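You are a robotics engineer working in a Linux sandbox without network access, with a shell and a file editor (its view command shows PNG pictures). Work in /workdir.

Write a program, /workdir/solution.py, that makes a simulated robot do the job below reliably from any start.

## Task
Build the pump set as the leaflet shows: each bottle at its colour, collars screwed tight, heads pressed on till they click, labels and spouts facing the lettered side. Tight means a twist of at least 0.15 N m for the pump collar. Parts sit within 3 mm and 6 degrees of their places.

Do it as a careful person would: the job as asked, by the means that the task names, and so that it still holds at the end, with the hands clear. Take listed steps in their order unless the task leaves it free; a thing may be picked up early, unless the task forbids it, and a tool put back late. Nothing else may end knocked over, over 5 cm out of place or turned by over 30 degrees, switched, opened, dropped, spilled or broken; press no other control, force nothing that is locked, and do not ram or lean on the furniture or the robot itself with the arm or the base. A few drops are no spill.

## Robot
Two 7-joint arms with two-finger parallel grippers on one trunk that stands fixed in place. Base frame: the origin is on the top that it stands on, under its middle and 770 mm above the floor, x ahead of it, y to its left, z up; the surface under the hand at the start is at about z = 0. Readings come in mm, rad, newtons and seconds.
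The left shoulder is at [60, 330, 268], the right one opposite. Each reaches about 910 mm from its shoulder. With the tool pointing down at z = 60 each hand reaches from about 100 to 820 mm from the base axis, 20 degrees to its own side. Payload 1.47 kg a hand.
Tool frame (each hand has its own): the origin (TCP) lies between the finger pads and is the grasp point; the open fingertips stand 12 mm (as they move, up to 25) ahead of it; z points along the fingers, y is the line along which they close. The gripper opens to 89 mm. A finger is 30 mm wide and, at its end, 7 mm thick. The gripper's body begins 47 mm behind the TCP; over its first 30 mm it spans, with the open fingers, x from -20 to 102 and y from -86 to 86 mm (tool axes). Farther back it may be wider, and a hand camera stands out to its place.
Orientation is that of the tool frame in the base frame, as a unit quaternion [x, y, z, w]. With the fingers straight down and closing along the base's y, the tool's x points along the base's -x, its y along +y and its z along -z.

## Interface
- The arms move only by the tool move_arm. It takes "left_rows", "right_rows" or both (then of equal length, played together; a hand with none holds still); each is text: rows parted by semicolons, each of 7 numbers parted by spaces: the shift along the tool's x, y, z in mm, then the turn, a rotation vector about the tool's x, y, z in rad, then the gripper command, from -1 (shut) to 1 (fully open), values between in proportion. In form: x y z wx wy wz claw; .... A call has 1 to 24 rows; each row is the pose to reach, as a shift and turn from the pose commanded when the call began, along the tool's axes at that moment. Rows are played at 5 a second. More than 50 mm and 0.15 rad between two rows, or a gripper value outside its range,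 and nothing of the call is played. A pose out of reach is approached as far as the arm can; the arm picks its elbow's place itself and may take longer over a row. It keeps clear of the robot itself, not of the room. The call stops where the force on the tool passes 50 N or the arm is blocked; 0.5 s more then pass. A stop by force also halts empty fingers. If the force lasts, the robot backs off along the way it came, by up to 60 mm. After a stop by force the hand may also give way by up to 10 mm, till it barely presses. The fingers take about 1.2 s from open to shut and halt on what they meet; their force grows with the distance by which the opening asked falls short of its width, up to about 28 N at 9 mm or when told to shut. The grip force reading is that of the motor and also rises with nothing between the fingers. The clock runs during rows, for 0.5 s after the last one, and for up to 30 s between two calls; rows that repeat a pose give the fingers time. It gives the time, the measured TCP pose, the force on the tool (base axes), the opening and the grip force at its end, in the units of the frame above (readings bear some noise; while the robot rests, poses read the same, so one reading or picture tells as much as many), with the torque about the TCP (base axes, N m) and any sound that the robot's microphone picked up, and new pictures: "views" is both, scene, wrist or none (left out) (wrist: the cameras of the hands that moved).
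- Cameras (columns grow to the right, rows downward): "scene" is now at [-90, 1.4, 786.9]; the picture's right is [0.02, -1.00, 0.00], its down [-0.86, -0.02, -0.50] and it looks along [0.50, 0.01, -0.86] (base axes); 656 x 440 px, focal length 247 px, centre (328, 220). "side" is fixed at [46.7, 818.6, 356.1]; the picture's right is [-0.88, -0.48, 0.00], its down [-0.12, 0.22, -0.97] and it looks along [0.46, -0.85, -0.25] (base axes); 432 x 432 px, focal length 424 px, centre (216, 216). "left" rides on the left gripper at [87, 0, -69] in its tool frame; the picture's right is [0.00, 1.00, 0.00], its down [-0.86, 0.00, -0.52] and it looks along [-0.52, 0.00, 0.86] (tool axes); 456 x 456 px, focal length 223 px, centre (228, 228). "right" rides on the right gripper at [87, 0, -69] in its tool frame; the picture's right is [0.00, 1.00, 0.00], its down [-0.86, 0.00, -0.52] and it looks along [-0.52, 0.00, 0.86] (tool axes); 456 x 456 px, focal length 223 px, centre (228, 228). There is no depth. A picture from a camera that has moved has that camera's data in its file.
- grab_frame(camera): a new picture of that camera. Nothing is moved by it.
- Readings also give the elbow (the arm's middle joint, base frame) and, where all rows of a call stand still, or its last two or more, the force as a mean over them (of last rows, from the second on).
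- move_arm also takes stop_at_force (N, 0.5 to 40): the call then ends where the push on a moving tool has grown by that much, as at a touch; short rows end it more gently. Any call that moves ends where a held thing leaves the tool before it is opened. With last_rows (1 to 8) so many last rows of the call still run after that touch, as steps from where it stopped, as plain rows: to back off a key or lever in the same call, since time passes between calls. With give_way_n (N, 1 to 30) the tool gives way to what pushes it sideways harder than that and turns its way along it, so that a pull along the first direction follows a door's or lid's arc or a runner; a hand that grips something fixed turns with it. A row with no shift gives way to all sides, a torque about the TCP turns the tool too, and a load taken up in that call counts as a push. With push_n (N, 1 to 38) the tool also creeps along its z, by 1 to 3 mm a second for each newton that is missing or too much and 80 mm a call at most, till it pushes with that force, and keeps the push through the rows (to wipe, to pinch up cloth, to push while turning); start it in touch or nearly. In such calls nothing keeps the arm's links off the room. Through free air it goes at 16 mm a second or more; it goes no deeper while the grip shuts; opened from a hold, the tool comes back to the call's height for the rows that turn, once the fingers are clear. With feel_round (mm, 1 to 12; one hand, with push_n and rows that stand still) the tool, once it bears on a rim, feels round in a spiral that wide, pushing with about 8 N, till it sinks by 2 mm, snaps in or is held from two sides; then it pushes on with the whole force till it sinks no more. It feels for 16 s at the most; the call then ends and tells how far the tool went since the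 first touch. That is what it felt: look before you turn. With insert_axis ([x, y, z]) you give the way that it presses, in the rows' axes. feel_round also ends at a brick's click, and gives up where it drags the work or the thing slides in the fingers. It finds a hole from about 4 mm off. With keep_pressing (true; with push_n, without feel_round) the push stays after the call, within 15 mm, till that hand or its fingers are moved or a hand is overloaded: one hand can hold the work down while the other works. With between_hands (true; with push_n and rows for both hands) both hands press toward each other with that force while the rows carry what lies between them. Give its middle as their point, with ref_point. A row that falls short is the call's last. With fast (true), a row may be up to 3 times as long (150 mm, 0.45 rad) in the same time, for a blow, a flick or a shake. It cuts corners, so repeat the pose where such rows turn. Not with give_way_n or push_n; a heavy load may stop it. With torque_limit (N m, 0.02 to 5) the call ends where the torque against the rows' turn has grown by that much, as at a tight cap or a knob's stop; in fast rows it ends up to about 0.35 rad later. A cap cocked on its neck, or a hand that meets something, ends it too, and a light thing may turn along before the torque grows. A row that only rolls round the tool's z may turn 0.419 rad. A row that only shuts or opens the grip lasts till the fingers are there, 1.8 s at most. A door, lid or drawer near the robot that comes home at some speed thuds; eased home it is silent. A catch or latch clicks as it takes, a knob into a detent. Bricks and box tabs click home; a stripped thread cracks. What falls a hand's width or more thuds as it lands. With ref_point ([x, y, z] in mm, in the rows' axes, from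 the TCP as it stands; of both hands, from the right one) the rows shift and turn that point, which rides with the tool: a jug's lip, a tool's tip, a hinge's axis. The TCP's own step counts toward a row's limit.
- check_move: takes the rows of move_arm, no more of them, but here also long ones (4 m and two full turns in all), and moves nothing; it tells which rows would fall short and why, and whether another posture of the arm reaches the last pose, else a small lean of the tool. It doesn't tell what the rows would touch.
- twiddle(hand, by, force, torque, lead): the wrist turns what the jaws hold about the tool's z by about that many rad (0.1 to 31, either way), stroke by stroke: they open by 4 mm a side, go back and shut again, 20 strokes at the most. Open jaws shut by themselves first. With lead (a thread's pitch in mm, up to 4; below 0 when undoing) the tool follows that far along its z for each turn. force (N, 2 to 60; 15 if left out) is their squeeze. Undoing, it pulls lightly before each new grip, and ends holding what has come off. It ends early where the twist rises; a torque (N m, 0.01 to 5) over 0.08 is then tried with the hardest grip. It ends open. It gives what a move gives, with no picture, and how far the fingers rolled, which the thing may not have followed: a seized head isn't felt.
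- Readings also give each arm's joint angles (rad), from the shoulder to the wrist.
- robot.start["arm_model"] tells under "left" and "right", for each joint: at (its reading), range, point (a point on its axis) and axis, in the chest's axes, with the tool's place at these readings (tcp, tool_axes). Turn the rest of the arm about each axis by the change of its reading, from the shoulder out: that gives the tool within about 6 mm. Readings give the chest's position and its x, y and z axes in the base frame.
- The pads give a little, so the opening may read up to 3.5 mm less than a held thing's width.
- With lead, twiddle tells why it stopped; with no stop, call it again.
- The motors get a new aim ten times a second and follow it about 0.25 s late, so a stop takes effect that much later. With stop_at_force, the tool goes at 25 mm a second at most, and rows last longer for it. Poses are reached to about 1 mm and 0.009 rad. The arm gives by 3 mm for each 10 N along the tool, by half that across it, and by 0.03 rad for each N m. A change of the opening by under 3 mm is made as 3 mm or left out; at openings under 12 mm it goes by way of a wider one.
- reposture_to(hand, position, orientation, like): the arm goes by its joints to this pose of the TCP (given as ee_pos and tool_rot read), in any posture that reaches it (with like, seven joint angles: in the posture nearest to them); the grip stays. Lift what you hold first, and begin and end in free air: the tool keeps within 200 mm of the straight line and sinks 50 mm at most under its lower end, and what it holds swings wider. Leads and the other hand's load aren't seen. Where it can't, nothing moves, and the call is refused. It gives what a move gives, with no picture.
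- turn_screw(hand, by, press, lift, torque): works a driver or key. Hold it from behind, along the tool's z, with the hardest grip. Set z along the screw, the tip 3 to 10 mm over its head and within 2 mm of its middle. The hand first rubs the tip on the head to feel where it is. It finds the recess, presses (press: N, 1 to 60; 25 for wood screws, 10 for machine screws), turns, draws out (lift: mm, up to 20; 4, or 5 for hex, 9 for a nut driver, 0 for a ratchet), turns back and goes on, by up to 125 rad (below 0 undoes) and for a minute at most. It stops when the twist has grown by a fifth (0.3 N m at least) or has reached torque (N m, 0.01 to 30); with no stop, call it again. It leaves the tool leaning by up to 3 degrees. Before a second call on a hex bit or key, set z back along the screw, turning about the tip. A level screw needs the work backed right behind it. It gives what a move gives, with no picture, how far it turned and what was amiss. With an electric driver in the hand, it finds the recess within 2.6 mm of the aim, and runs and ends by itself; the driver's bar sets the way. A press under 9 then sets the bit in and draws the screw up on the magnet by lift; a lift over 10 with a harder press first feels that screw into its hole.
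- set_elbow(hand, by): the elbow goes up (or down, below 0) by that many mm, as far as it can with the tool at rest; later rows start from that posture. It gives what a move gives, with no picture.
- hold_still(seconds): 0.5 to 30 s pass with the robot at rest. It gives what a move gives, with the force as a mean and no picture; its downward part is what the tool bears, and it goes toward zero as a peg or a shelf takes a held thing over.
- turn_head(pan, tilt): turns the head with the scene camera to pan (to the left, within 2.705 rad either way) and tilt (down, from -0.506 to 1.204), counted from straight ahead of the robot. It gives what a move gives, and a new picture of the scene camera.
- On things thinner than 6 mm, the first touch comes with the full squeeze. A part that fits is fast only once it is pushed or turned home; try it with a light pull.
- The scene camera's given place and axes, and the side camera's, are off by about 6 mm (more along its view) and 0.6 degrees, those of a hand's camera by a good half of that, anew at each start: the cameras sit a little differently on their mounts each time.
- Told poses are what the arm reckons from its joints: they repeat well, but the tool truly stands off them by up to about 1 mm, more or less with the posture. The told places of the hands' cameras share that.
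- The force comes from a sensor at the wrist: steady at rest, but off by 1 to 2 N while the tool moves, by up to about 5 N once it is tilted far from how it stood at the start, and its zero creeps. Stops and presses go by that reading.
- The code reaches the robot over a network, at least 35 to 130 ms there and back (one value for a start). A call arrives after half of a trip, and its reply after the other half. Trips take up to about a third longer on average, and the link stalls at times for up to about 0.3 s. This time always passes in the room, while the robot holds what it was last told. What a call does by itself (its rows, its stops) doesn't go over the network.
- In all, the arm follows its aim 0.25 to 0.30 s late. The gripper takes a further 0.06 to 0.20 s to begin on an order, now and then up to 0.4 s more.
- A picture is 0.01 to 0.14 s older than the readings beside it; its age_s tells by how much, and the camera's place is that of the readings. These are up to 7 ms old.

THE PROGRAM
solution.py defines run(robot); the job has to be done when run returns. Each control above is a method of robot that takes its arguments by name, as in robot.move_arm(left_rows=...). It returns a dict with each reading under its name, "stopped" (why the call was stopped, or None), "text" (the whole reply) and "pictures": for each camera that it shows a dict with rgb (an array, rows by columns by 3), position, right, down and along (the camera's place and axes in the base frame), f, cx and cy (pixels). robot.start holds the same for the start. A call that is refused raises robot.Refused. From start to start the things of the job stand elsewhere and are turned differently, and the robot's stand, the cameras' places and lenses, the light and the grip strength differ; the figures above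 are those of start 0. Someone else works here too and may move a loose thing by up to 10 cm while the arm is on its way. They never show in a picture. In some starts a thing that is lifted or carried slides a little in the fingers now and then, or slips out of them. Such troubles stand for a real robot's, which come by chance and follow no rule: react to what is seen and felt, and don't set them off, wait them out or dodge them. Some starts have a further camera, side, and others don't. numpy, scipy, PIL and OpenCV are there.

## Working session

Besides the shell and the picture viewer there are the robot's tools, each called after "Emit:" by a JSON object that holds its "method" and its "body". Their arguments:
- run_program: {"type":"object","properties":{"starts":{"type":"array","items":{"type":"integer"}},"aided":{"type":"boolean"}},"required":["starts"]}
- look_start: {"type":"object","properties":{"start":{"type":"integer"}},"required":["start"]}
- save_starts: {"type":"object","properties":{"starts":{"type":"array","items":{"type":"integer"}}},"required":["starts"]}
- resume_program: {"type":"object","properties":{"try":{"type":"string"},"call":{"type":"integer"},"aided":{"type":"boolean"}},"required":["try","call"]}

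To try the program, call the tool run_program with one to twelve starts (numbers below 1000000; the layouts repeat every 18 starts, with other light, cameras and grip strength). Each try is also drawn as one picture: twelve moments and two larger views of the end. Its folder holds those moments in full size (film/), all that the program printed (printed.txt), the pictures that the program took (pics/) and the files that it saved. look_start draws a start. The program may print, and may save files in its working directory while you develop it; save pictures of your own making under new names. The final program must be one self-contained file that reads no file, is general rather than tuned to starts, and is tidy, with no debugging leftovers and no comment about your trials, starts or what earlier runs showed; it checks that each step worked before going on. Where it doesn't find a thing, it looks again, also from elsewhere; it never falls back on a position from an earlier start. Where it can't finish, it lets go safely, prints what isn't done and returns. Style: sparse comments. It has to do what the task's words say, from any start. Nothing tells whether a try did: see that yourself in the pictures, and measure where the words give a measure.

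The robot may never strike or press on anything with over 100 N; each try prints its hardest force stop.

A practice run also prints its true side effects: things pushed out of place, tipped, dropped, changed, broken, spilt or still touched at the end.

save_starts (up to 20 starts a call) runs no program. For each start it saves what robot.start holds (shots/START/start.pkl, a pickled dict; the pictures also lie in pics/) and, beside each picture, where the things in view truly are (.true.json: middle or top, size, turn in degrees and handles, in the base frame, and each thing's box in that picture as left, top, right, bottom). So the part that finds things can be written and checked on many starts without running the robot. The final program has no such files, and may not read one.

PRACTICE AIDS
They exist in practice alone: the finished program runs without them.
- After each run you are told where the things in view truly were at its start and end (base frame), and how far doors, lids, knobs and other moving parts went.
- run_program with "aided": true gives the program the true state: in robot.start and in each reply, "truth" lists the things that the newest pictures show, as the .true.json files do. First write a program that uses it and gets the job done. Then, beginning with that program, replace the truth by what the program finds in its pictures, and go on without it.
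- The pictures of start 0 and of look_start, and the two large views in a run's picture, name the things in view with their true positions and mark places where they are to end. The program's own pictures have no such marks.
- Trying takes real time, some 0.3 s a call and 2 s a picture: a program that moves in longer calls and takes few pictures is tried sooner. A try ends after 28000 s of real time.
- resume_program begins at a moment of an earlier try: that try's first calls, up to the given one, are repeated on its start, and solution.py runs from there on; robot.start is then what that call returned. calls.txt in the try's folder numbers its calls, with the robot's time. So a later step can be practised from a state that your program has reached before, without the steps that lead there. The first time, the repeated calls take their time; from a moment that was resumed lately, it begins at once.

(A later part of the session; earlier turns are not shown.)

```bash
cd /workdir; d=$(ls -d runs/* | tail -1); grep -vE '^(left_|right_|chest|head pan|t: )' $d/printed.txt | cut -c1-330
```

```text
Traceback (most recent call last):
  File "solution.py", line 704, in run
    try: main(robot)
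         ~~~~^^^^^^^
  File "solution.py", line 727, in main
    goto(arm,[[down(caddy[:3,3]+(0,0,z)-20*np.array([np.cos(b),np.sin(b),0]),b)]*2 for b in (a-.3,a,a+.3)],OPEN); vs.append(arm.look())
    ~~~~^^^^^^^^^^^^^^^^^^^^^^^^^^^^^^^^^^^^^^^^^^^^^^^^^^^^^^^^^^^^^^^^^^^^^^^^^^^^^^^^^^^^^^^^^^^^^^^^^^^^^^^^
  File "solution.py", line 713, in goto
    c,q=arm.postures(paths,solids,w,roll); k=c.argmin(); assert np.isfinite(c[k]),'no posture'
                                                                ~~~~~~~~~~~^^^^^^
AssertionError: no posture
```

```bash
cd /workdir; sed -i 's/^    seen={}/    seen={}; home(L)/' dev/e4.py; cat src/*.py dev/xlib.py dev/e4.py > solution.py
```

```text
(no output)
```

Emit:
{"method": "run_program", "body": {"starts": [1], "aided": true}}

```text
start 1: the program crashed; ended at 8 s after 5 calls; force stops 0; side effects: none; picture: runs/008_start1/film.png
truly, at the start (base frame, mm): pump caddy middle [378.0, 75.0, 20.0], turned 88.0 degrees; teal pump bottle middle [406.0, 288.0, 64.0], turned -70.0 degrees; dip tube pump middle [465.0, -132.0, 81.0], turned -91.0 degrees; purple pump bottle middle [482.0, 300.0, 64.0], turned 176.0 degrees; dip tube pump middle [463.0, -194.0, 81.0], turned -91.0 degrees; orange pump bottle middle [329.0, 300.0, 64.0], turned -148.0 degrees; dip tube pump middle [462.0, -256.0, 81.0], turned -91.0 degrees; pump collar middle [380.0, -131.0, 18.0], turned -91.0 degrees; pump head middle [334.0, -108.0, 19.0], turned -171.0 degrees; pump collar middle [378.0, -193.0, 18.0], turned -91.0 degrees; pump head middle [202.0, -188.0, 11.0], turned -18.0 degrees; pump collar middle [377.0, -255.0, 18.0], turned -91.0 degrees; pump head middle [317.0, -245.0, 19.0], turned 5.0 degrees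; pump parts rack middle [373.0, -192.0, 56.0], turned -91.0 degrees; bottle board middle [375.0, 272.0, 4.0], turned -90.0 degrees; hair roller middle [350.0, -554.0, 133.0], turned 180.0 degrees
truly, at the end (base frame, mm): pump caddy middle [378.0, 75.0, 20.0], turned 88.0 degrees; teal pump bottle middle [406.0, 288.0, 64.0], turned -70.0 degrees; dip tube pump middle [465.0, -132.0, 81.0], turned -91.0 degrees; purple pump bottle middle [482.0, 300.0, 64.0], turned 176.0 degrees; dip tube pump middle [463.0, -194.0, 81.0], turned -91.0 degrees; orange pump bottle middle [329.0, 300.0, 64.0], turned -148.0 degrees; dip tube pump middle [462.0, -256.0, 81.0], turned -91.0 degrees; pump collar middle [380.0, -131.0, 18.0], turned -91.0 degrees; pump head middle [334.0, -108.0, 19.0], turned -171.0 degrees; pump collar middle [378.0, -193.0, 18.0], turned -91.0 degrees; pump head middle [202.0, -188.0, 11.0], turned -18.0 degrees; pump collar middle [377.0, -255.0, 18.0], turned -91.0 degrees; pump head middle [317.0, -245.0, 19.0], turned 5.0 degrees; bottle board middle [375.0, 272.0, 4.0], turned -90.0 degrees; pump parts rack middle [373.0, -192.0, 56.0], turned -91.0 degrees; leaflet middle [700.0, 153.0, 133.0], turned -97.0 degrees
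 goto left 8 0.48 dq 0.007 err [-0.5  0.2  0. ] 2.1
 goto right 2 0.37 dq 0.026 err [ 0.  -0.3  0. ] 8.3
Traceback (most recent call last):
  File "solution.py", line 704, in run
    try: main(robot)
         ~~~~^^^^^^^
  File "solution.py", line 727, in main
    goto(arm,[[down(caddy[:3,3]+(0,0,z)-20*np.array([np.cos(b),np.sin(b),0]),b)]*2 for b in (a-.3,a,a+.3)],OPEN); vs.append(arm.look())
                                                                                                                            ~~~~~~~~^^
  File "solution.py", line 532, in look
    return self.view(self.call("grab_frame", camera=self.name)["pictures"][self.name])
                     ~~~~~~~~~^^^^^^^^^^^^^^^^^^^^^^^^^^^^^^^^
  File "solution.py", line 522, in call
    reply = getattr(self.robot, control)(**arguments)
  File "solution.py", line 688, in f
    if extra: print('  [%.1f] %s: %s'%(o['t'],n,' | '.join(extra)[:400]))
                                       ~^^^^^
KeyError: 't'
```

```bash
cd /workdir; d=$(ls -d runs/* | tail -1); grep -vE '^(left_|right_|chest|head pan|t: )' $d/printed.txt | cut -c1-330
```

```text
 goto left 8 0.48 dq 0.007 err [-0.5  0.2  0. ] 2.1
 goto right 2 0.37 dq 0.026 err [ 0.  -0.3  0. ] 8.3
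Traceback (most recent call last):
  File "solution.py", line 704, in run
    try: main(robot)
         ~~~~^^^^^^^
  File "solution.py", line 727, in main
    goto(arm,[[down(caddy[:3,3]+(0,0,z)-20*np.array([np.cos(b),np.sin(b),0]),b)]*2 for b in (a-.3,a,a+.3)],OPEN); vs.append(arm.look())
                                                                                                                            ~~~~~~~~^^
  File "solution.py", line 532, in look
    return self.view(self.call("grab_frame", camera=self.name)["pictures"][self.name])
                     ~~~~~~~~~^^^^^^^^^^^^^^^^^^^^^^^^^^^^^^^^
  File "solution.py", line 522, in call
    reply = getattr(self.robot, control)(**arguments)
  File "solution.py", line 688, in f
    if extra: print('  [%.1f] %s: %s'%(o['t'],n,' | '.join(extra)[:400]))
                                       ~^^^^^
KeyError: 't'
```

```bash
cd /workdir; ls -la . src dev runs; cat src/10_geom.py src/20_shapes.py
```

```text
.:
total 72
drwxr-xr-x  8 agent agent  4096 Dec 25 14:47 .
drwxr-xr-x 22 root  root   4096 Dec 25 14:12 ..
drwxr-xr-x  2 agent agent  4096 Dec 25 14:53 dev
drwxr-xr-x  2 agent agent  4096 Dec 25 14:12 pics
drwxr-xr-x  9 agent agent  4096 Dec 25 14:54 runs
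drwxr-xr-x 20 agent agent  4096 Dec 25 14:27 shots
-rw-r--r--  1 agent agent 37849 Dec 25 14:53 solution.py
drwxr-xr-x  2 agent agent  4096 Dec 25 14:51 src
drwxr-xr-x  3 agent agent  4096 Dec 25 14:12 start0

dev:
total 8728
drwxr-xr-x 2 agent agent    4096 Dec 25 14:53 .
drwxr-xr-x 8 agent agent    4096 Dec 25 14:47 ..
-rw-r--r-- 1 agent agent  832187 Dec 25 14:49 a.png
-rw-r--r-- 1 agent agent  543196 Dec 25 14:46 b.png
-rw-r--r-- 1 agent agent    2312 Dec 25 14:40 base.py
-rw-r--r-- 1 agent agent    2628 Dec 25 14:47 cal1.py
-rw-r--r-- 1 agent agent    3199 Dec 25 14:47 cal2.py
-rw-r--r-- 1 agent agent    1150 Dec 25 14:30 e1.py
-rw-r--r-- 1 agent agent    1276 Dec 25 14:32 e2.py
-rw-r--r-- 1 agent agent    2133 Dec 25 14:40 e3.py
-rw-r--r-- 1 agent agent    6122 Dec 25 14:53 e4.py
-rw-r--r-- 1 agent agent     841 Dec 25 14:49 fing.py
-rw-r--r-- 1 agent agent    1152 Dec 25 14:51 kin1.py
-rw-r--r-- 1 agent agent    1025 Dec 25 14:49 lib.py
-rw-r--r-- 1 agent agent     656 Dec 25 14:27 list.py
-rw-r--r-- 1 agent agent 2417311 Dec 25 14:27 m0.png
-rw-r--r-- 1 agent agent 2393856 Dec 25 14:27 m1.png
-rw-r--r-- 1 agent agent 2658523 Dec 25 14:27 m2.png
-rw-r--r-- 1 agent agent     374 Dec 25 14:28 m2.py
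-rw-r--r-- 1 agent agent     417 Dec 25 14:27 mont.py
-rw-r--r-- 1 agent agent     972 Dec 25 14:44 rect.py
-rw-r--r-- 1 agent agent     985 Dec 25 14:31 show.py
-rw-r--r-- 1 agent agent    1616 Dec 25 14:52 xlib.py

runs:
total 36
drwxr-xr-x 9 agent agent 4096 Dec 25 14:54 .
drwxr-xr-x 8 agent agent 4096 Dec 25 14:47 ..
drwxr-xr-x 3 agent agent 4096 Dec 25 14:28 002_start1
drwxr-xr-x 4 agent agent 4096 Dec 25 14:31 003_start1
drwxr-xr-x 4 agent agent 4096 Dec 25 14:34 004_start1
drwxr-xr-x 4 agent agent 4096 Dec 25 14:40 005_start1
drwxr-xr-x 4 agent agent 4096 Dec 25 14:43 006_start1
drwxr-xr-x 4 agent agent 4096 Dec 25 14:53 007_start1
drwxr-xr-x 4 agent agent 4096 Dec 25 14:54 008_start1

src:
total 44
drwxr-xr-x 2 agent agent  4096 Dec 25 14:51 .
drwxr-xr-x 8 agent agent  4096 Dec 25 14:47 ..
-rw-r--r-- 1 agent agent  3153 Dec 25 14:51 10_geom.py
-rw-r--r-- 1 agent agent  3933 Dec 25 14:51 20_shapes.py
-rw-r--r-- 1 agent agent  9237 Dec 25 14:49 30_fit.py
-rw-r--r-- 1 agent agent 13788 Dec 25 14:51 50_arm.py
"""Builds the pump set: bottles into the caddy, then pumps, collars and heads.

Lengths are in mm and angles in rad; a pose is a 4x4 matrix in the base frame.
"""
import functools
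import itertools

import cv2
import numpy as np
from scipy.spatial import ConvexHull
from scipy.spatial.transform import Rotation

EX, EY, EZ = np.eye(3)


# ---------------------------------------------------------------- geometry

def norm(v):
    return float(np.linalg.norm(v))


def unit(v):
    v = np.asarray(v, float)
    return v / np.maximum(np.linalg.norm(v, axis=-1, keepdims=True), 1e-12)


def pose(at=(0, 0, 0), turn=(0, 0, 0)):
    T = np.eye(4)
    T[:3, :3] = Rotation.from_rotvec(np.array(turn, float)).as_matrix()
    T[:3, 3] = at
    return T


def shift(x=0.0, y=0.0, z=0.0):
    return pose((x, y, z))


def spin(angle, axis=EZ):
    return pose(turn=angle * axis)


def frame(at, z, x):
    z = unit(z)
    x = unit(np.asarray(x, float) - z * np.dot(x, z))
    T = np.eye(4)
    T[:3] = np.column_stack([x, np.cross(z, x), z, at])
    return T


def inv(T):
    I = np.eye(4)
    I[:3, :3] = T[:3, :3].T
    I[:3, 3] = -T[:3, :3].T @ T[:3, 3]
    return I


def apply(T, X):
    return np.asarray(X, float) @ T[:3, :3].T + T[:3, 3]


def rotvec(T):
    return Rotation.from_matrix(T[..., :3, :3]).as_rotvec()


def between(a, b):
    return float(np.arccos(np.clip(np.dot(unit(a), unit(b)), -1, 1)))


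def tilt(T):
    return between(T[:3, 2], EZ)


def heading(T):
    return float(np.arctan2(T[1, 0], T[0, 0]))


def wrap(angle, period=2 * np.pi):
    return (angle + period / 2) % period - period / 2


def gap(A, B):
    return norm(A[:3, 3] - B[:3, 3])


def angles(n):
    return np.arange(n) * 2 * np.pi / n


def box(xs, ys, zs):
    return np.array(list(itertools.product(xs, ys, zs)), float)


def ring(r, z, n=32):
    a = angles(n)
    return np.column_stack([r * np.cos(a), r * np.sin(a), np.full(n, float(z))])


def lathe(*profile, n=32):
    return np.vstack([ring(r, z, n) for r, z in profile])


def pad(xs, ys, z):
    return box(xs, ys, [z])


class Piece:
    """A convex solid or, with a facing, a flat mark. tone tells how it stands out in a picture."""

    def __init__(self, points, tone=None, facing=None):
        self.points, self.tone, self.facing = np.asarray(points, float), tone, facing
        self.middle = (self.points.max(0) + self.points.min(0)) / 2
        self.radius = np.linalg.norm(self.points - self.middle, axis=1).max()
        if facing is None:
            self.planes = np.unique(ConvexHull(self.points).equations.round(4), axis=0)

    def distance(self, X):
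        return (X @ self.planes[:, :3].T + self.planes[:, 3]).max(-1)

    def entry(self, eye, rays, grow=0.0):
        """Where each ray enters the solid, in units of its length; inf if it misses."""
        slope = rays @ self.planes[:, :3].T
        slope[np.abs(slope) < 1e-9] = 1e-9
        t = (grow - self.planes[:, :3] @ eye - self.planes[:, 3]) / slope
        first = np.where(slope < 0, t, -np.inf).max(1)
        last = np.where(slope > 0, t, np.inf).min(1)
        return np.where((first < last) & (last > 0), first, np.inf)


# ---------------------------------------------------------------- shapes

# Weights on the outward slope of red, green, blue and warmth at an outline.
DARK, PALE = np.array([1, 1, 1, 0]) / 3, np.array([0, 0, -0.4, 0.8])
CAMERA = frame((87, 0, -69.3), (-0.5168, 0, 0.8561), EY)
OPEN = 88.8


def reach(width):
    """How far the fingertips stand ahead of the TCP."""
    return float(np.interp(width, (0, 10, 20, 34, 48, 70, 89), (24.3, 25.1, 25.3, 24.8, 23.2, 18.8, 12.1)))


def rounded(half_x, zs, ys, r):
    a = np.linspace(0, np.pi / 2, 5)
    return np.array([(sx * (half_x - r + r * np.cos(t)), y, z + sz * r * (np.sin(t) - 1))
                     for sx in (-1, 1) for z, sz in zip(zs, (-1, 1)) for t in a for y in ys])


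def finger_pads(width, d=(15, 0.4, 37, 16, 1.8, 6.5, 0.0, 3, 0)):
    tip, y = reach(width), width / 2 + d[8]
    return [Piece(points * (1, side, 1), DARK) for side in (-1, 1) for points in (
        rounded(d[0], (tip - d[2], tip - d[1]), (y, y + d[4]), d[7]),
        rounded(d[3], (tip - 39, tip - d[6]), (y + d[4], y + d[5]), d[7]))]


def finger_backs(width):
    tip, y = reach(width), width / 2
    knee = (np.interp(width, (0, 25, 89), (54, 63, 86)), np.interp(width, (0, 25, 89), (-38, -42, -65)))
    parts = [box((-12, 12), (y + 6, y + 13), (tip - 45, tip - 9)),
             np.vstack([box((-16, 16), (y, y + 15), (tip - 38, tip - 52)), box((-16, 16), (8, 34), (-50,))]),
             np.vstack([box((-8, 8), (y + 6, y + 18), (tip - 39,)), box((-8, 8), (knee[0],), (knee[1] - 8, knee[1] + 6)),
                        box((-8, 8), (30, 52), (-75,))])]
    return [Piece(points * (1, side, 1)) for side in (-1, 1) for points in parts]


PALM = [Piece(np.vstack([box((-28, 28), (-48, 48), (-44,)), box((-38, 38), (-52, 52), (-120, -155))]))]
LENS = [Piece(np.vstack([box((72, 106), (-16, 16), (-64, -100)), box((30,), (-8, 8), (-130,))])),
        Piece(box((-61, -30), (-20, 20), (-78, -120)))]

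PITCH, POCKET, CADDY_TOP = 74.0, 25.0, 40.0
CADDY = [Piece(box((-115, 115), (-40, 40), (0, CADDY_TOP)), PALE)]
for _x in (-PITCH, 0, PITCH):
    CADDY += [Piece(pad((_x - POCKET, _x + POCKET), (-POCKET, POCKET), CADDY_TOP), DARK, EZ),
              Piece(pad((_x - 20, _x + 20), (-36, -29), CADDY_TOP), DARK, EZ)]

COLOURS = ("teal", "purple", "orange")

# Each part has its z along its axis and its label or spout toward -y.
NECK_TOP = 112.0
BOTTLE = [Piece(np.vstack([rounded(h, (-h, h), (z,), 3)[:, (0, 2, 1)] for h, z in ((22, 0), (24, 3), (24, 91), (22, 94))])),
          Piece(lathe((13.5, 94), (13.5, NECK_TOP))),
          Piece(ring(9.5, NECK_TOP), DARK, EZ)]
LABEL = Piece(box((-18, 18), (-24,), (43, 87)), PALE, -EY)

PUMP = [Piece(lathe((2, -98), (3, -96), (3, -38), n=16), PALE), Piece(lathe((4, -38), (7, -30), (7, 0), n=24), PALE),
        Piece(lathe((12, 0), (12, 2)), PALE), Piece(lathe((7.1, 2), (7.1, 20), n=24), PALE),
        Piece(lathe((4, 20), (4, 35), (3.2, 36), n=24), PALE)]

COLLAR = [Piece(lathe((17, 0), (17, 18.5), (15.8, 20))), Piece(ring(8, 20), DARK, EZ)]


def tube(r, *spine):
    return np.vstack([apply(frame(at, way, EX), ring(r, 0, 12)) for at, way in spine])


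HEAD = [Piece(lathe((8, 0), (8, 10), n=24), DARK), Piece(lathe((9, 10), (12.5, 13), (12.5, 21.5), (11.5, 22.5)), DARK),
        Piece(tube(3.8, ((0, -10, 17), -EY), ((0, -32, 16.5), (0, -1, -0.3))), DARK),
        Piece(tube(3.5, ((0, -32, 16.5), (0, -1, -0.3)), ((0, -38, 12), (0, -1, -1))), DARK)]

SHELF_TOP, SHELF_Y, PUMP_PITCH, BOARD_TOP = 112.0, 90.0, 62.0, 8.0
RACK = [Piece(box((-105, 105), (-125, 125), (0, BOARD_TOP))), Piece(box((-100, 100), (65, 115), (BOARD_TOP, SHELF_TOP)))]
RACK += [Piece(lathe((3, BOARD_TOP), (3, 19), n=8) + (x, -68, 0)) for x in (-PUMP_PITCH, 0, PUMP_PITCH)]
LEAFLET = [Piece(np.vstack([pad((-210, 210), (-97, 97), 0), pad((-210, 210), (25, 50), 267)]))]
MAST = [Piece(box((-80, 85), (-45, 45), (0, 70))), Piece(box((-130, 25), (-45, 45), (0, 900)))]
```

```bash
cd /workdir; cat src/30_fit.py src/50_arm.py
```

```text
# ---------------------------------------------------------------- fitting shapes to pictures

class Mount:
    """Where a camera sits on what carries it."""

    def __init__(self, told):
        self.told, self.T = told, told.copy()


class View:
    def __init__(self, picture, mount, carrier, width=None):
        self.rgb = picture["rgb"].astype(np.float32)
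        red, _, blue = cv2.split(self.rgb)
        self.layers = np.dstack([self.rgb, 255 * (red - blue) / (red + blue + 30)])
        self.f, self.centre = picture["f"], np.array([picture["cx"], picture["cy"]]) - 0.5
        self.size = np.array(self.rgb.shape[1::-1])
        self.mount, self.carrier, self.width = mount, carrier, width
        self.hidden = np.zeros(self.rgb.shape[:2], np.uint8)
        if width is not None:
            self.cover(finger_pads(width) + finger_backs(width) + PALM, carrier, 3)

    @property
    def T(self):
        return self.carrier @ self.mount.T

    @property
    def eye(self):
        return self.T[:3, 3]

    def pixels(self, X):
        c = apply(inv(self.T), X)
        return self.centre + self.f * c[..., :2] / np.maximum(c[..., 2:], 1.0)

    def rays(self, uv):
        n = (np.asarray(uv, float) - self.centre) / self.f
        return np.concatenate([n, np.ones_like(n[..., :1])], -1) @ self.T[:3, :3].T

    def on_level(self, uv, z):
        rays = self.rays(uv)
        return self.eye + rays * (z - self.eye[2]) / np.minimum(rays[..., 2:], -0.05)

    def scale(self, X):
        """Pixels to the mm at X."""
        return self.f / max(apply(inv(self.T), X)[2], 1.0)

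    def inside(self, uv, edge=2):
        return ((uv >= edge) & (uv <= self.size - 1 - edge)).all(-1)

    def sample(self, image, uv, smooth=cv2.INTER_LINEAR):
        grid = np.asarray(uv, np.float32).reshape(-1, 1, 2)
        parts = [cv2.remap(image, grid[i:i + 30000], None, smooth, borderMode=cv2.BORDER_REPLICATE)
                 for i in range(0, len(grid), 30000)]
        return np.concatenate(parts).reshape(uv.shape[:-1] + image.shape[2:])

    def clear(self, uv):
        return self.inside(uv) & (self.sample(self.hidden, uv, cv2.INTER_NEAREST) == 0)

    def silhouette(self, pieces, T, grow=0):
        mask = np.zeros_like(self.hidden)
        for piece in pieces:
            X = apply(T, piece.points)
            if apply(inv(self.T), X)[:, 2].max() > 5:
                hull = cv2.convexHull(np.clip(self.pixels(X), -2e4, 2e4).astype(np.float32))
                cv2.fillConvexPoly(mask, np.round(hull * 16).astype(np.int32), 1, shift=4)
        return cv2.dilate(mask, disc(grow)) if grow else mask

    def cover(self, pieces, T, grow):
        self.hidden |= self.silhouette(pieces, T, grow)


def disc(r):
    return cv2.getStructuringElement(cv2.MORPH_ELLIPSE, (2 * r + 1, 2 * r + 1))


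class Body:
    """A shape at a pose, which a fit may change by about slack (shift and turn, base axes)."""

    def __init__(self, pieces, T, slack=(20, 20, 20, 0.5, 0.5, 0.5), pivot=(0, 0, 0), held=False, screens=()):
        self.pieces, self.T, self.guess = pieces, T.copy(), T.copy()
        self.slack, self.pivot = np.maximum(np.array(slack, float), 1e-5), np.array(pivot, float)
        self.held, self.screens = held, screens
        self.support, self.count = 0.0, 0

    def seen_from(self, view):
        return view.carrier @ self.T if self.held else self.T


def outline(body, view, spacing=2.5):
    """The visible edge points of a body, with their outward normals in the picture and their tones."""
    T = body.seen_from(view)
    eye = apply(inv(T), view.eye)
    solids = [p for p in body.pieces if p.facing is None]
    found = [(np.zeros((0, 3)), np.zeros((0, 2)), np.zeros((0, 4)))]
    for piece in body.pieces:
        if piece.facing is not None and np.dot(unit(eye - piece.middle), piece.facing) < 0.2:
            continue
        X = apply(T, piece.points)
        if apply(inv(view.T), X)[:, 2].min() < 15:
            continue
        uv = view.pixels(X)
        order = cv2.convexHull(uv.astype(np.float32), returnPoints=False)[:, 0]
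        step = uv[np.roll(order, -1)] - uv[order]
        length = np.linalg.norm(step, axis=1)
        ends = np.cumsum(length)
        along = np.arange(spacing / 2, ends[-1], spacing)
        if len(along) < 3:
            continue
        i = np.searchsorted(ends, along)
        part = (1 - (ends[i] - along) / length[i])[:, None]
        P = piece.points[order[i]] * (1 - part) + piece.points[np.roll(order, -1)[i]] * part
        normal = unit(step[i])[:, ::-1] * (1, -1)
        at = view.pixels(apply(T, P))
        keep = view.inside(at) if body.held == "fingers" else view.clear(at)
        if not keep.any():
            continue
        P, normal, at = P[keep], normal[keep], at[keep]
        keep = np.ones(len(P), bool)
        beside = view.rays(at + 1.5 * normal) @ T[:3, :3]
        for other in solids:
            if other is piece:
                continue
            if piece.facing is None:
                keep &= np.isinf(other.entry(eye, beside))
            else:
                keep &= other.entry(eye, P - eye) > 1 - 1.5 / norm(eye)
        for pieces, S in body.screens:
            local = inv(view.carrier @ S if body.held else S) @ T
            for other in pieces:
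                keep &= other.entry(apply(local, eye), (P - eye) @ local[:3, :3].T, 1.0) > 0.985
        tone = np.zeros(4) if piece.tone is None else piece.tone
        found.append((P[keep], normal[keep], np.tile(tone, (keep.sum(), 1))))
    return [np.concatenate(column) for column in zip(*found)]


def find_edges(view, at, normal, tone, span):
    """For each outline point: how far along its normal the picture's edge lies, and how strong that is."""
    s = np.arange(-span - 1.5, span + 1.51, 0.5)
    line = at[:, None] + s[None, :, None] * normal[:, None]
    side = normal[:, None, ::-1] * (1, -1)
    profile = sum(view.sample(view.layers, line + k * side, cv2.INTER_CUBIC) for k in (-1, 0, 1)) / 3
    slope = profile[:, 4:] - profile[:, :-4]
    s = s[2:-2]
    strength = np.where(tone.any(1)[:, None], (slope * tone[:, None]).sum(2), np.linalg.norm(slope, axis=2) / 1.5)
    peak = (strength[:, 1:-1] >= strength[:, :-2]) & (strength[:, 1:-1] > strength[:, 2:])
    merit = np.where(peak, np.minimum(strength[:, 1:-1], 60) * np.exp(-0.5 * (s[1:-1] / span) ** 2), 0)
    k, row = merit.argmax(1) + 1, np.arange(len(at))
    a, b, c = strength[row, k - 1], strength[row, k], strength[row, k + 1]
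    offset = s[k] + 0.25 * np.clip((c - a) / np.maximum(2 * b - a - c, 1e-6), -1, 1)
    return offset, np.where(merit.max(1) > 0, b, 0)


def refine(bodies, views, spans=(6, 4, 2, 1.5), mount=None):
    """Moves the bodies, and the camera's mount if given, till the outlines lie on the pictures' edges."""
    n = 6 * len(bodies)
    for span in spans:
        pairs = []
        for (b, body), view in itertools.product(enumerate(bodies), views):
            P, normal, tone = outline(body, view)
            if len(P):
                at = view.pixels(apply(body.seen_from(view), P))
                offset, strength = find_edges(view, at, normal, tone, span)
                pairs.append((b, view, P, normal, at + normal * offset[:, None], np.clip((strength - 6) / 20, 0, 1)))
        for _ in range(4):
            H, g = np.zeros((n + 6, n + 6)), np.zeros(n + 6)
            hits = np.zeros((len(bodies), 2))
            for b, view, P, normal, edge, weight in pairs:
                body = bodies[b]
                T = body.seen_from(view)
                X = apply(T, P)
                c = apply(inv(view.T), X)
                miss = ((view.pixels(X) - edge) * normal).sum(1)
                pull = view.f / c[:, 2:] * np.column_stack([normal, -(normal * c[:, :2]).sum(1) / c[:, 2]])
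                own = pull @ (body.T @ inv(T) @ view.T)[:3, :3].T
                J = np.zeros((len(P), n + 6))
                J[:, 6 * b:6 * b + 6] = np.hstack([own, np.cross((P - body.pivot) @ body.T[:3, :3].T, own)])
                J[:, n:] = -np.hstack([pull, np.cross(c, pull)])
                w = weight / (1 + (miss / (0.3 * span)) ** 2) ** 2
                H += J.T @ (J * w[:, None])
                g += J.T @ (w * miss)
                hits[b] += ((weight > 0.2) & (np.abs(miss) < 0.9)).sum(), len(P)
            slack = np.concatenate([body.slack for body in bodies] + [(2, 2, 3, 0.006, 0.006, 0.006) if mount else [1e-7] * 6])
            drift = [np.append(apply(body.T, body.pivot) - apply(body.guess, body.pivot), rotvec(body.T @ inv(body.guess)))
                     for body in bodies]
            moved = inv(mount.told) @ mount.T if mount else np.eye(4)
            drift = np.concatenate(drift + [moved[:3, 3], rotvec(moved)])
            step = -np.linalg.solve(H + np.diag(slack ** -2), g + drift / slack ** 2)
            for b, body in enumerate(bodies):
                centre = apply(body.T, body.pivot)
                body.T = pose(centre + step[6 * b:6 * b + 3], step[6 * b + 3:6 * b + 6]) @ pose(-centre) @ body.T
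                body.support, body.count = hits[b, 0] / max(hits[b, 1], 1), int(hits[b, 1])
            if mount:
                mount.T = mount.T @ pose(step[n:n + 3], step[n + 3:])
    return bodies[0]


# ---------------------------------------------------------------- arms

class Setback(Exception):
    """A step that did not work out; it may be tried again."""


def turn_between(A, B):
    """The rotation vectors that turn each A into its B."""
    sine = np.cross(A, B, axis=1).sum(2) / 2
    size = np.maximum(np.linalg.norm(sine, axis=1), 1e-9)
    return sine * (np.arctan2(size, ((A * B).sum((1, 2)) - 1) / 2) / size)[:, None]


class Chain:
    """An arm's kinematics, for many postures at once."""

    def __init__(self, model, chest):
        self.at, (self.low, self.high) = np.array(model["at"]), np.array(model["range"]).T
        self.points, self.axes = np.array(model["point"]) + chest, unit(model["axis"])
        self.tool = frame(np.array(model["tcp"]) + chest, model["tool_axes"][2], model["tool_axes"][0])
        self.skew = [np.cross(np.eye(3), axis) for axis in self.axes]

    def forward(self, q):
        T = np.tile(np.eye(4), (len(q), 1, 1))
        points, axes = np.zeros((2, len(q), 7, 3))
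        for i, K in enumerate(self.skew):
            points[:, i] = T[:, :3, :3] @ self.points[i] + T[:, :3, 3]
            axes[:, i] = T[:, :3, :3] @ self.axes[i]
            a = (q[:, i] - self.at[i])[:, None, None]
            T[:, :3, :3] = T[:, :3, :3] @ (np.eye(3) + np.sin(a) * K + (1 - np.cos(a)) * (K @ K))
            T[:, :3, 3] = points[:, i] - T[:, :3, :3] @ self.points[i]
        return points, axes, T @ self.tool

    def solve(self, q, goal, rounds, tidy=0.0):
        """Postures near q that reach the goals, and by how much they miss. tidy lifts the elbow and eases the joints."""
        for left in range(rounds, -1, -1):
            points, axes, T = self.forward(q)
            turn = turn_between(T[:, :3, :3], goal[:, :3, :3])
            miss = np.hstack([(goal[:, :3, 3] - T[:, :3, 3]) / 300, turn])
            if not left:
                return q, 300 * np.linalg.norm(miss, axis=1)
            J = np.concatenate([np.cross(axes, T[:, None, :3, 3] - points) / 300, axes], 2)
            wish = np.zeros_like(q)
            if tidy and left > 4:
                wish[:, :3] = np.cross(axes[:, :3], points[:, 3:4] - points[:, :3])[..., 2] / 400
                wish[:, 2] -= 0.25 * q[:, 2]
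                wish += 1.5 * (np.maximum(self.low + 0.5 - q, 0) - np.maximum(q - self.high + 0.5, 0))
                wish *= tidy
            rest = miss - (wish[:, None] @ J)[:, 0]
            step = wish + (J @ np.linalg.solve(J.transpose(0, 2, 1) @ J + 1e-3 * np.eye(6), rest[..., None]))[..., 0]
            step /= np.maximum(np.abs(step).max(1, keepdims=True) / 0.4, 1)
            q = np.clip(q + step, self.low + 0.02, self.high - 0.02)

    def margin(self, q):
        return np.minimum(q - self.low, self.high - q).min(-1)


def blend(A, B, part):
    T = A @ pose(turn=part * rotvec(inv(A) @ B))
    T[:3, 3] = A[:3, 3] + part * (B[:3, 3] - A[:3, 3])
    return T


def skin(pieces, spacing):
    """Points on the surfaces of the pieces, about so far apart."""
    found = []
    for piece in pieces:
        if piece.facing is None:
            X = piece.points
            for a, b, c in X[ConvexHull(X).simplices]:
                n = int(max(norm(a - b), norm(b - c), norm(a - c)) / spacing) + 1
                i, j = np.triu_indices(n + 1)
                found.append(a + np.outer(n - j, b - a) / n + np.outer(i, c - a) / n)
    found = np.vstack(found)
    return found[np.unique(np.round(found / spacing), axis=0, return_index=True)[1]]


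@functools.lru_cache(None)
def hand_skin(width):
    backs = finger_backs(width)
    return np.vstack([skin(finger_pads(width) + backs[::3], 4), skin(backs[1::3] + backs[2::3] + PALM + LENS, 10)])


def nearest(solids, X, within=60.0):
    """The distance from each point to the nearest of the solids or the table, up to a limit."""
    flat = X.reshape(-1, 3)
    room = np.minimum(flat[:, 2], within)
    for pieces, T in solids:
        local = apply(inv(T), flat)
        for piece in pieces:
            if piece.facing is None:
                near = np.flatnonzero(((local - piece.middle) ** 2).sum(1) < (piece.radius + within) ** 2)
                room[near] = np.minimum(room[near], piece.distance(local[near]))
    return room.reshape(X.shape[:-1])


class Arm:
    def __init__(self, robot, name, state):
        self.robot, self.name, self.state = robot, name, state
        self.chain = Chain(state["arm_model"][name], np.array(state["chest position"], float))
        self.side = 1 if name == "left" else -1
        self.mount = Mount(CAMERA)
        self.opening, self.load, self.other = OPEN, None, None

    @property
    def T(self):
        return pose(self.state[self.name + "_ee_pos"], Rotation.from_quat(self.state[self.name + "_tool_rot"]).as_rotvec())

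    @property
    def q(self):
        return np.array(self.state[self.name + "_joint angles"], float)

    @property
    def width(self):
        return float(self.state[self.name + "_grip_width"])

    @property
    def force(self):
        return np.array(self.state[self.name + "_wrist_force"], float)

    def call(self, control, **arguments):
        reply = getattr(self.robot, control)(**arguments)
        self.state.update({key: value for key, value in reply.items() if key != "pictures"})
        return reply

    def view(self, picture):
        carrier = frame(picture["position"], picture["along"], picture["right"]) @ inv(CAMERA)
        carrier[:3, 3] = self.T[:3, 3]
        return View(picture, self.mount, carrier, self.width)

    def look(self):
        return self.view(self.call("grab_frame", camera=self.name)["pictures"][self.name])

    def balls(self, q, width, load=None):
        """Spheres that enclose the arm (the first 11), the hand and what it holds."""
        points, _, T = self.chain.forward(q)
        chain = [(0, 3, t, r) for t, r in ((0.3, 72), (0.55, 70), (0.8, 70), (1, 80))]
        chain += [(3, 4, t, r) for t, r in ((0.22, 70), (0.42, 58), (0.62, 52), (0.82, 55), (1, 62))]
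        chain += [(4, 6, 0.5, 56), (4, 6, 1, 46)]
        arm = np.stack([points[:, a] * (1 - t) + points[:, b] * t for a, b, t, _ in chain], 1)
        y, knee = width / 2 + 5, np.interp(width, (0, 89), (44, 72))
        hand = [(88, 0, -82, 25), (55, 0, -112, 14), (-42, 0, -100, 28)]
        for s in (-1, 1):
            hand += [(0, 18 * s, -120, 42), (0, 20 * s, -72, 36), (0, knee * s, -55, 20),
                     (0, y * s, reach(width) - 14, 18), (0, (y + 6) * s, reach(width) - 40, 20)]
        hand = np.array(hand + ([] if load is None else list(load)), float)
        centres = np.concatenate([arm, hand[:, :3] @ T[:, :3, :3].transpose(0, 2, 1) + T[:, None, :3, 3]], 1)
        return centres, np.array([c[3] for c in chain] + list(hand[:, 3]), float)

    def room(self, q, solids, width, load=None, hand_too=True):
        """How much room the arm has in each posture: to the things, to its own foot and to the other arm."""
        centres, radii = self.balls(q, width, load)
        count = len(radii) if hand_too else 11
        room = (nearest(solids, centres[:, :count], 140) - radii[:count]).min(1)
        for arm, first in ((self, 7), (self.other, 0)):
            offset = centres[:, first:] - arm.chain.points[0]
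            offset[..., 2] = np.maximum(offset[..., 2], 0)
            bulge = np.interp(centres[:, first:, 2], (130, 220), (48, 62))
            room = np.minimum(room, (np.linalg.norm(offset, axis=2) - bulge - radii[first:]).min(1))
        theirs, sizes = self.other.balls(self.other.q[None], self.other.width)
        apart = np.linalg.norm(centres[:, :count, None] - theirs, axis=3) - radii[:count, None] - sizes
        return np.minimum(room, apart.min((1, 2)))

    def postures(self, paths, solids, width, roll=(0, 0)):
        """For each path of tool poses: the cost of the best posture that can follow it, and that posture at its start.

        roll is how far the tool must be free to turn about its z at the path's end.
        """
        paths = np.array(paths)
        chain, shoulder = self.chain, self.chain.points[0]
        seeds = np.array([(0, -0.3, 0, 2.2, j5, j6, j7) for j7 in (-2, 0, 2)
                          for j5, j6 in ((0, 1.2), (1.4, 1), (-1.4, 1), (2.6, -1), (-2.6, -1))], float)
        goals = np.repeat(paths, len(seeds), 0)
        q = np.tile(seeds, (len(paths), 1))
        way = goals[:, -1, :3, 3] - 200 * goals[:, -1, :3, 2] - shoulder
        q[:, 0] = np.arctan2(way[:, 1], way[:, 0]) * chain.axes[0, 2]
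        q, miss = chain.solve(q, goals[:, -1], 45, tidy=0.5)
        alive = np.flatnonzero(miss < 1)
        costs, starts = np.full(len(goals), np.inf), q.copy()
        if len(alive):
            q, goals = q[alive], goals[alive]
            _, axes, T = chain.forward(q)
            sense = (axes[:, 6] * T[:, :3, 2]).sum(1)
            margin = np.min([chain.margin(q + np.outer(sense * r, np.eye(7)[6])) for r in roll], 0)
            room, worst = self.room(q, solids, width, hand_too=False), np.zeros(len(q))
            for k in range(paths.shape[1] - 1, 0, -1):
                for part in (0.34, 0.67, 1):
                    goal = np.repeat([blend(path[k], path[k - 1], part) for path in paths], len(seeds), 0)[alive]
                    q, miss = chain.solve(q, goal, 5)
                    margin, worst = np.minimum(margin, chain.margin(q)), np.maximum(worst, miss)
                room = np.minimum(room, self.room(q, solids, width, hand_too=False))
            elbow = chain.forward(q)[0][:, 3, 2]
            cost = (0.12 * np.abs(q - self.q).max(1) + 6 * np.maximum(0.45 - margin, 0) + np.maximum(35 - room, 0) / 15
                    + np.maximum(540 - elbow, 0) / 100 + 0.5 * (q[:, 5] < 0) + 0.2 * np.abs(q[:, 2]))
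            costs[alive] = np.where((worst < 1.5) & (margin > 0.1) & (room > 2), cost, np.inf)
            starts[alive] = q
        best = costs.reshape(len(paths), -1).argmin(1) + len(seeds) * np.arange(len(paths))
        return costs[best], starts[best]

    def route(self, goal, solids, load):
        """Postures to pass on the way to the goal."""
        start, chain = self.q, self.chain
        ends = self.room(np.array([start, goal]), solids, self.width, load)

        def free(a, b):
            q = np.linspace(a, b, int(np.abs(a - b).max() / 0.04) + 2)
            need = np.minimum(25, np.minimum(ends[0] - 2 + 60 * np.abs(q - start).max(1), ends[1] - 2 + 60 * np.abs(q - goal).max(1)))
            return (self.room(q, solids, self.width, load) >= need).all()

        def raised(q, by):
            T = shift(z=by) @ chain.forward(q[None])[2][0]
            return chain.solve(q[None], T[None], 12)[0][0]

        height = [chain.forward(q[None])[2][0, 2, 3] for q in (start, goal)]
        if free(start, goal):
            return [goal]
        random = np.random.default_rng(0)
        for level in [200, 260, 320, 380] + [None] * 300:
            if level:
                via = [raised(q, level - z) for q, z in zip((start, goal), height) if z < level - 5]
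            else:
                lift = random.uniform(200, 400)
                ups = [raised(q, max(lift - z, 0)) for q, z in zip((start, goal), height)]
                middle = raised((start + goal) / 2, 60) + random.normal(0, random.uniform(0.2, 0.9), 7)
                via = [ups[0], np.clip(middle, chain.low + 0.2, chain.high - 0.2), ups[1]]
            stops = [start] + via + [goal]
            if via and all(free(a, b) for a, b in zip(stops, stops[1:])):
                for k in range(len(stops) - 2, 0, -1):
                    if free(stops[k - 1], stops[k + 1]):
                        del stops[k]
                return stops[1:]
        raise Setback("no free way for the %s arm" % self.name)

    def swing(self, goal, depth=0):
        """Goes by the joints to a posture, in halves where the whole is refused."""
        T = self.chain.forward(goal[None])[2][0]
        try:
            reply = self.call("reposture_to", hand=self.name, position=T[:3, 3].tolist(), like=goal.tolist(),
                              orientation=Rotation.from_matrix(T[:3, :3]).as_quat().tolist())
        except self.robot.Refused:
            if depth == 2:
                raise Setback("the %s arm was refused its way" % self.name) from None
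            self.swing((self.q + goal) / 2, depth + 1)
            return self.swing(goal, depth + 1)
        if reply["stopped"] and gap(self.T, T) > 10:
            raise Setback("the %s arm was stopped: %s" % (self.name, reply["stopped"]))

    def rows(self, poses, step, turn=0.14):
        start = last = self.T
        rows = []
        for goal in poses:
            n = max(1, int(np.ceil(max(gap(last, goal) / step, norm(rotvec(inv(last) @ goal)) / turn))))
            rows += [inv(start) @ blend(last, goal, (i + 1) / n) for i in range(n)]
            last = goal
        return rows

    def text(self, rows):
        claw = np.clip(self.opening / 44.5 - 1, -1, 1) if self.opening < OPEN else 1
        return ";".join(" ".join("%.4f" % v for v in (*row[:3, 3], *rotvec(row), claw)) for row in rows)

    def move(self, *poses, step=45.0, opening=None, **options):
        """Goes along straight lines through the poses; returns why it was stopped, if it was."""
        if opening is not None:
            self.opening = opening
        rows = self.rows(poses, step)
        if len(rows) > 24:
            start = self.T
            return (self.move(*[start @ row for row in rows[:20]], step=50, **options)
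                    or self.move(*[start @ row for row in rows[20:]], step=50, **options))
        return self.call("move_arm", **{self.name + "_rows": self.text(rows)}, **options)["stopped"]

    def grip(self, opening):
        self.move(self.T, opening=opening)
        return self.width
```

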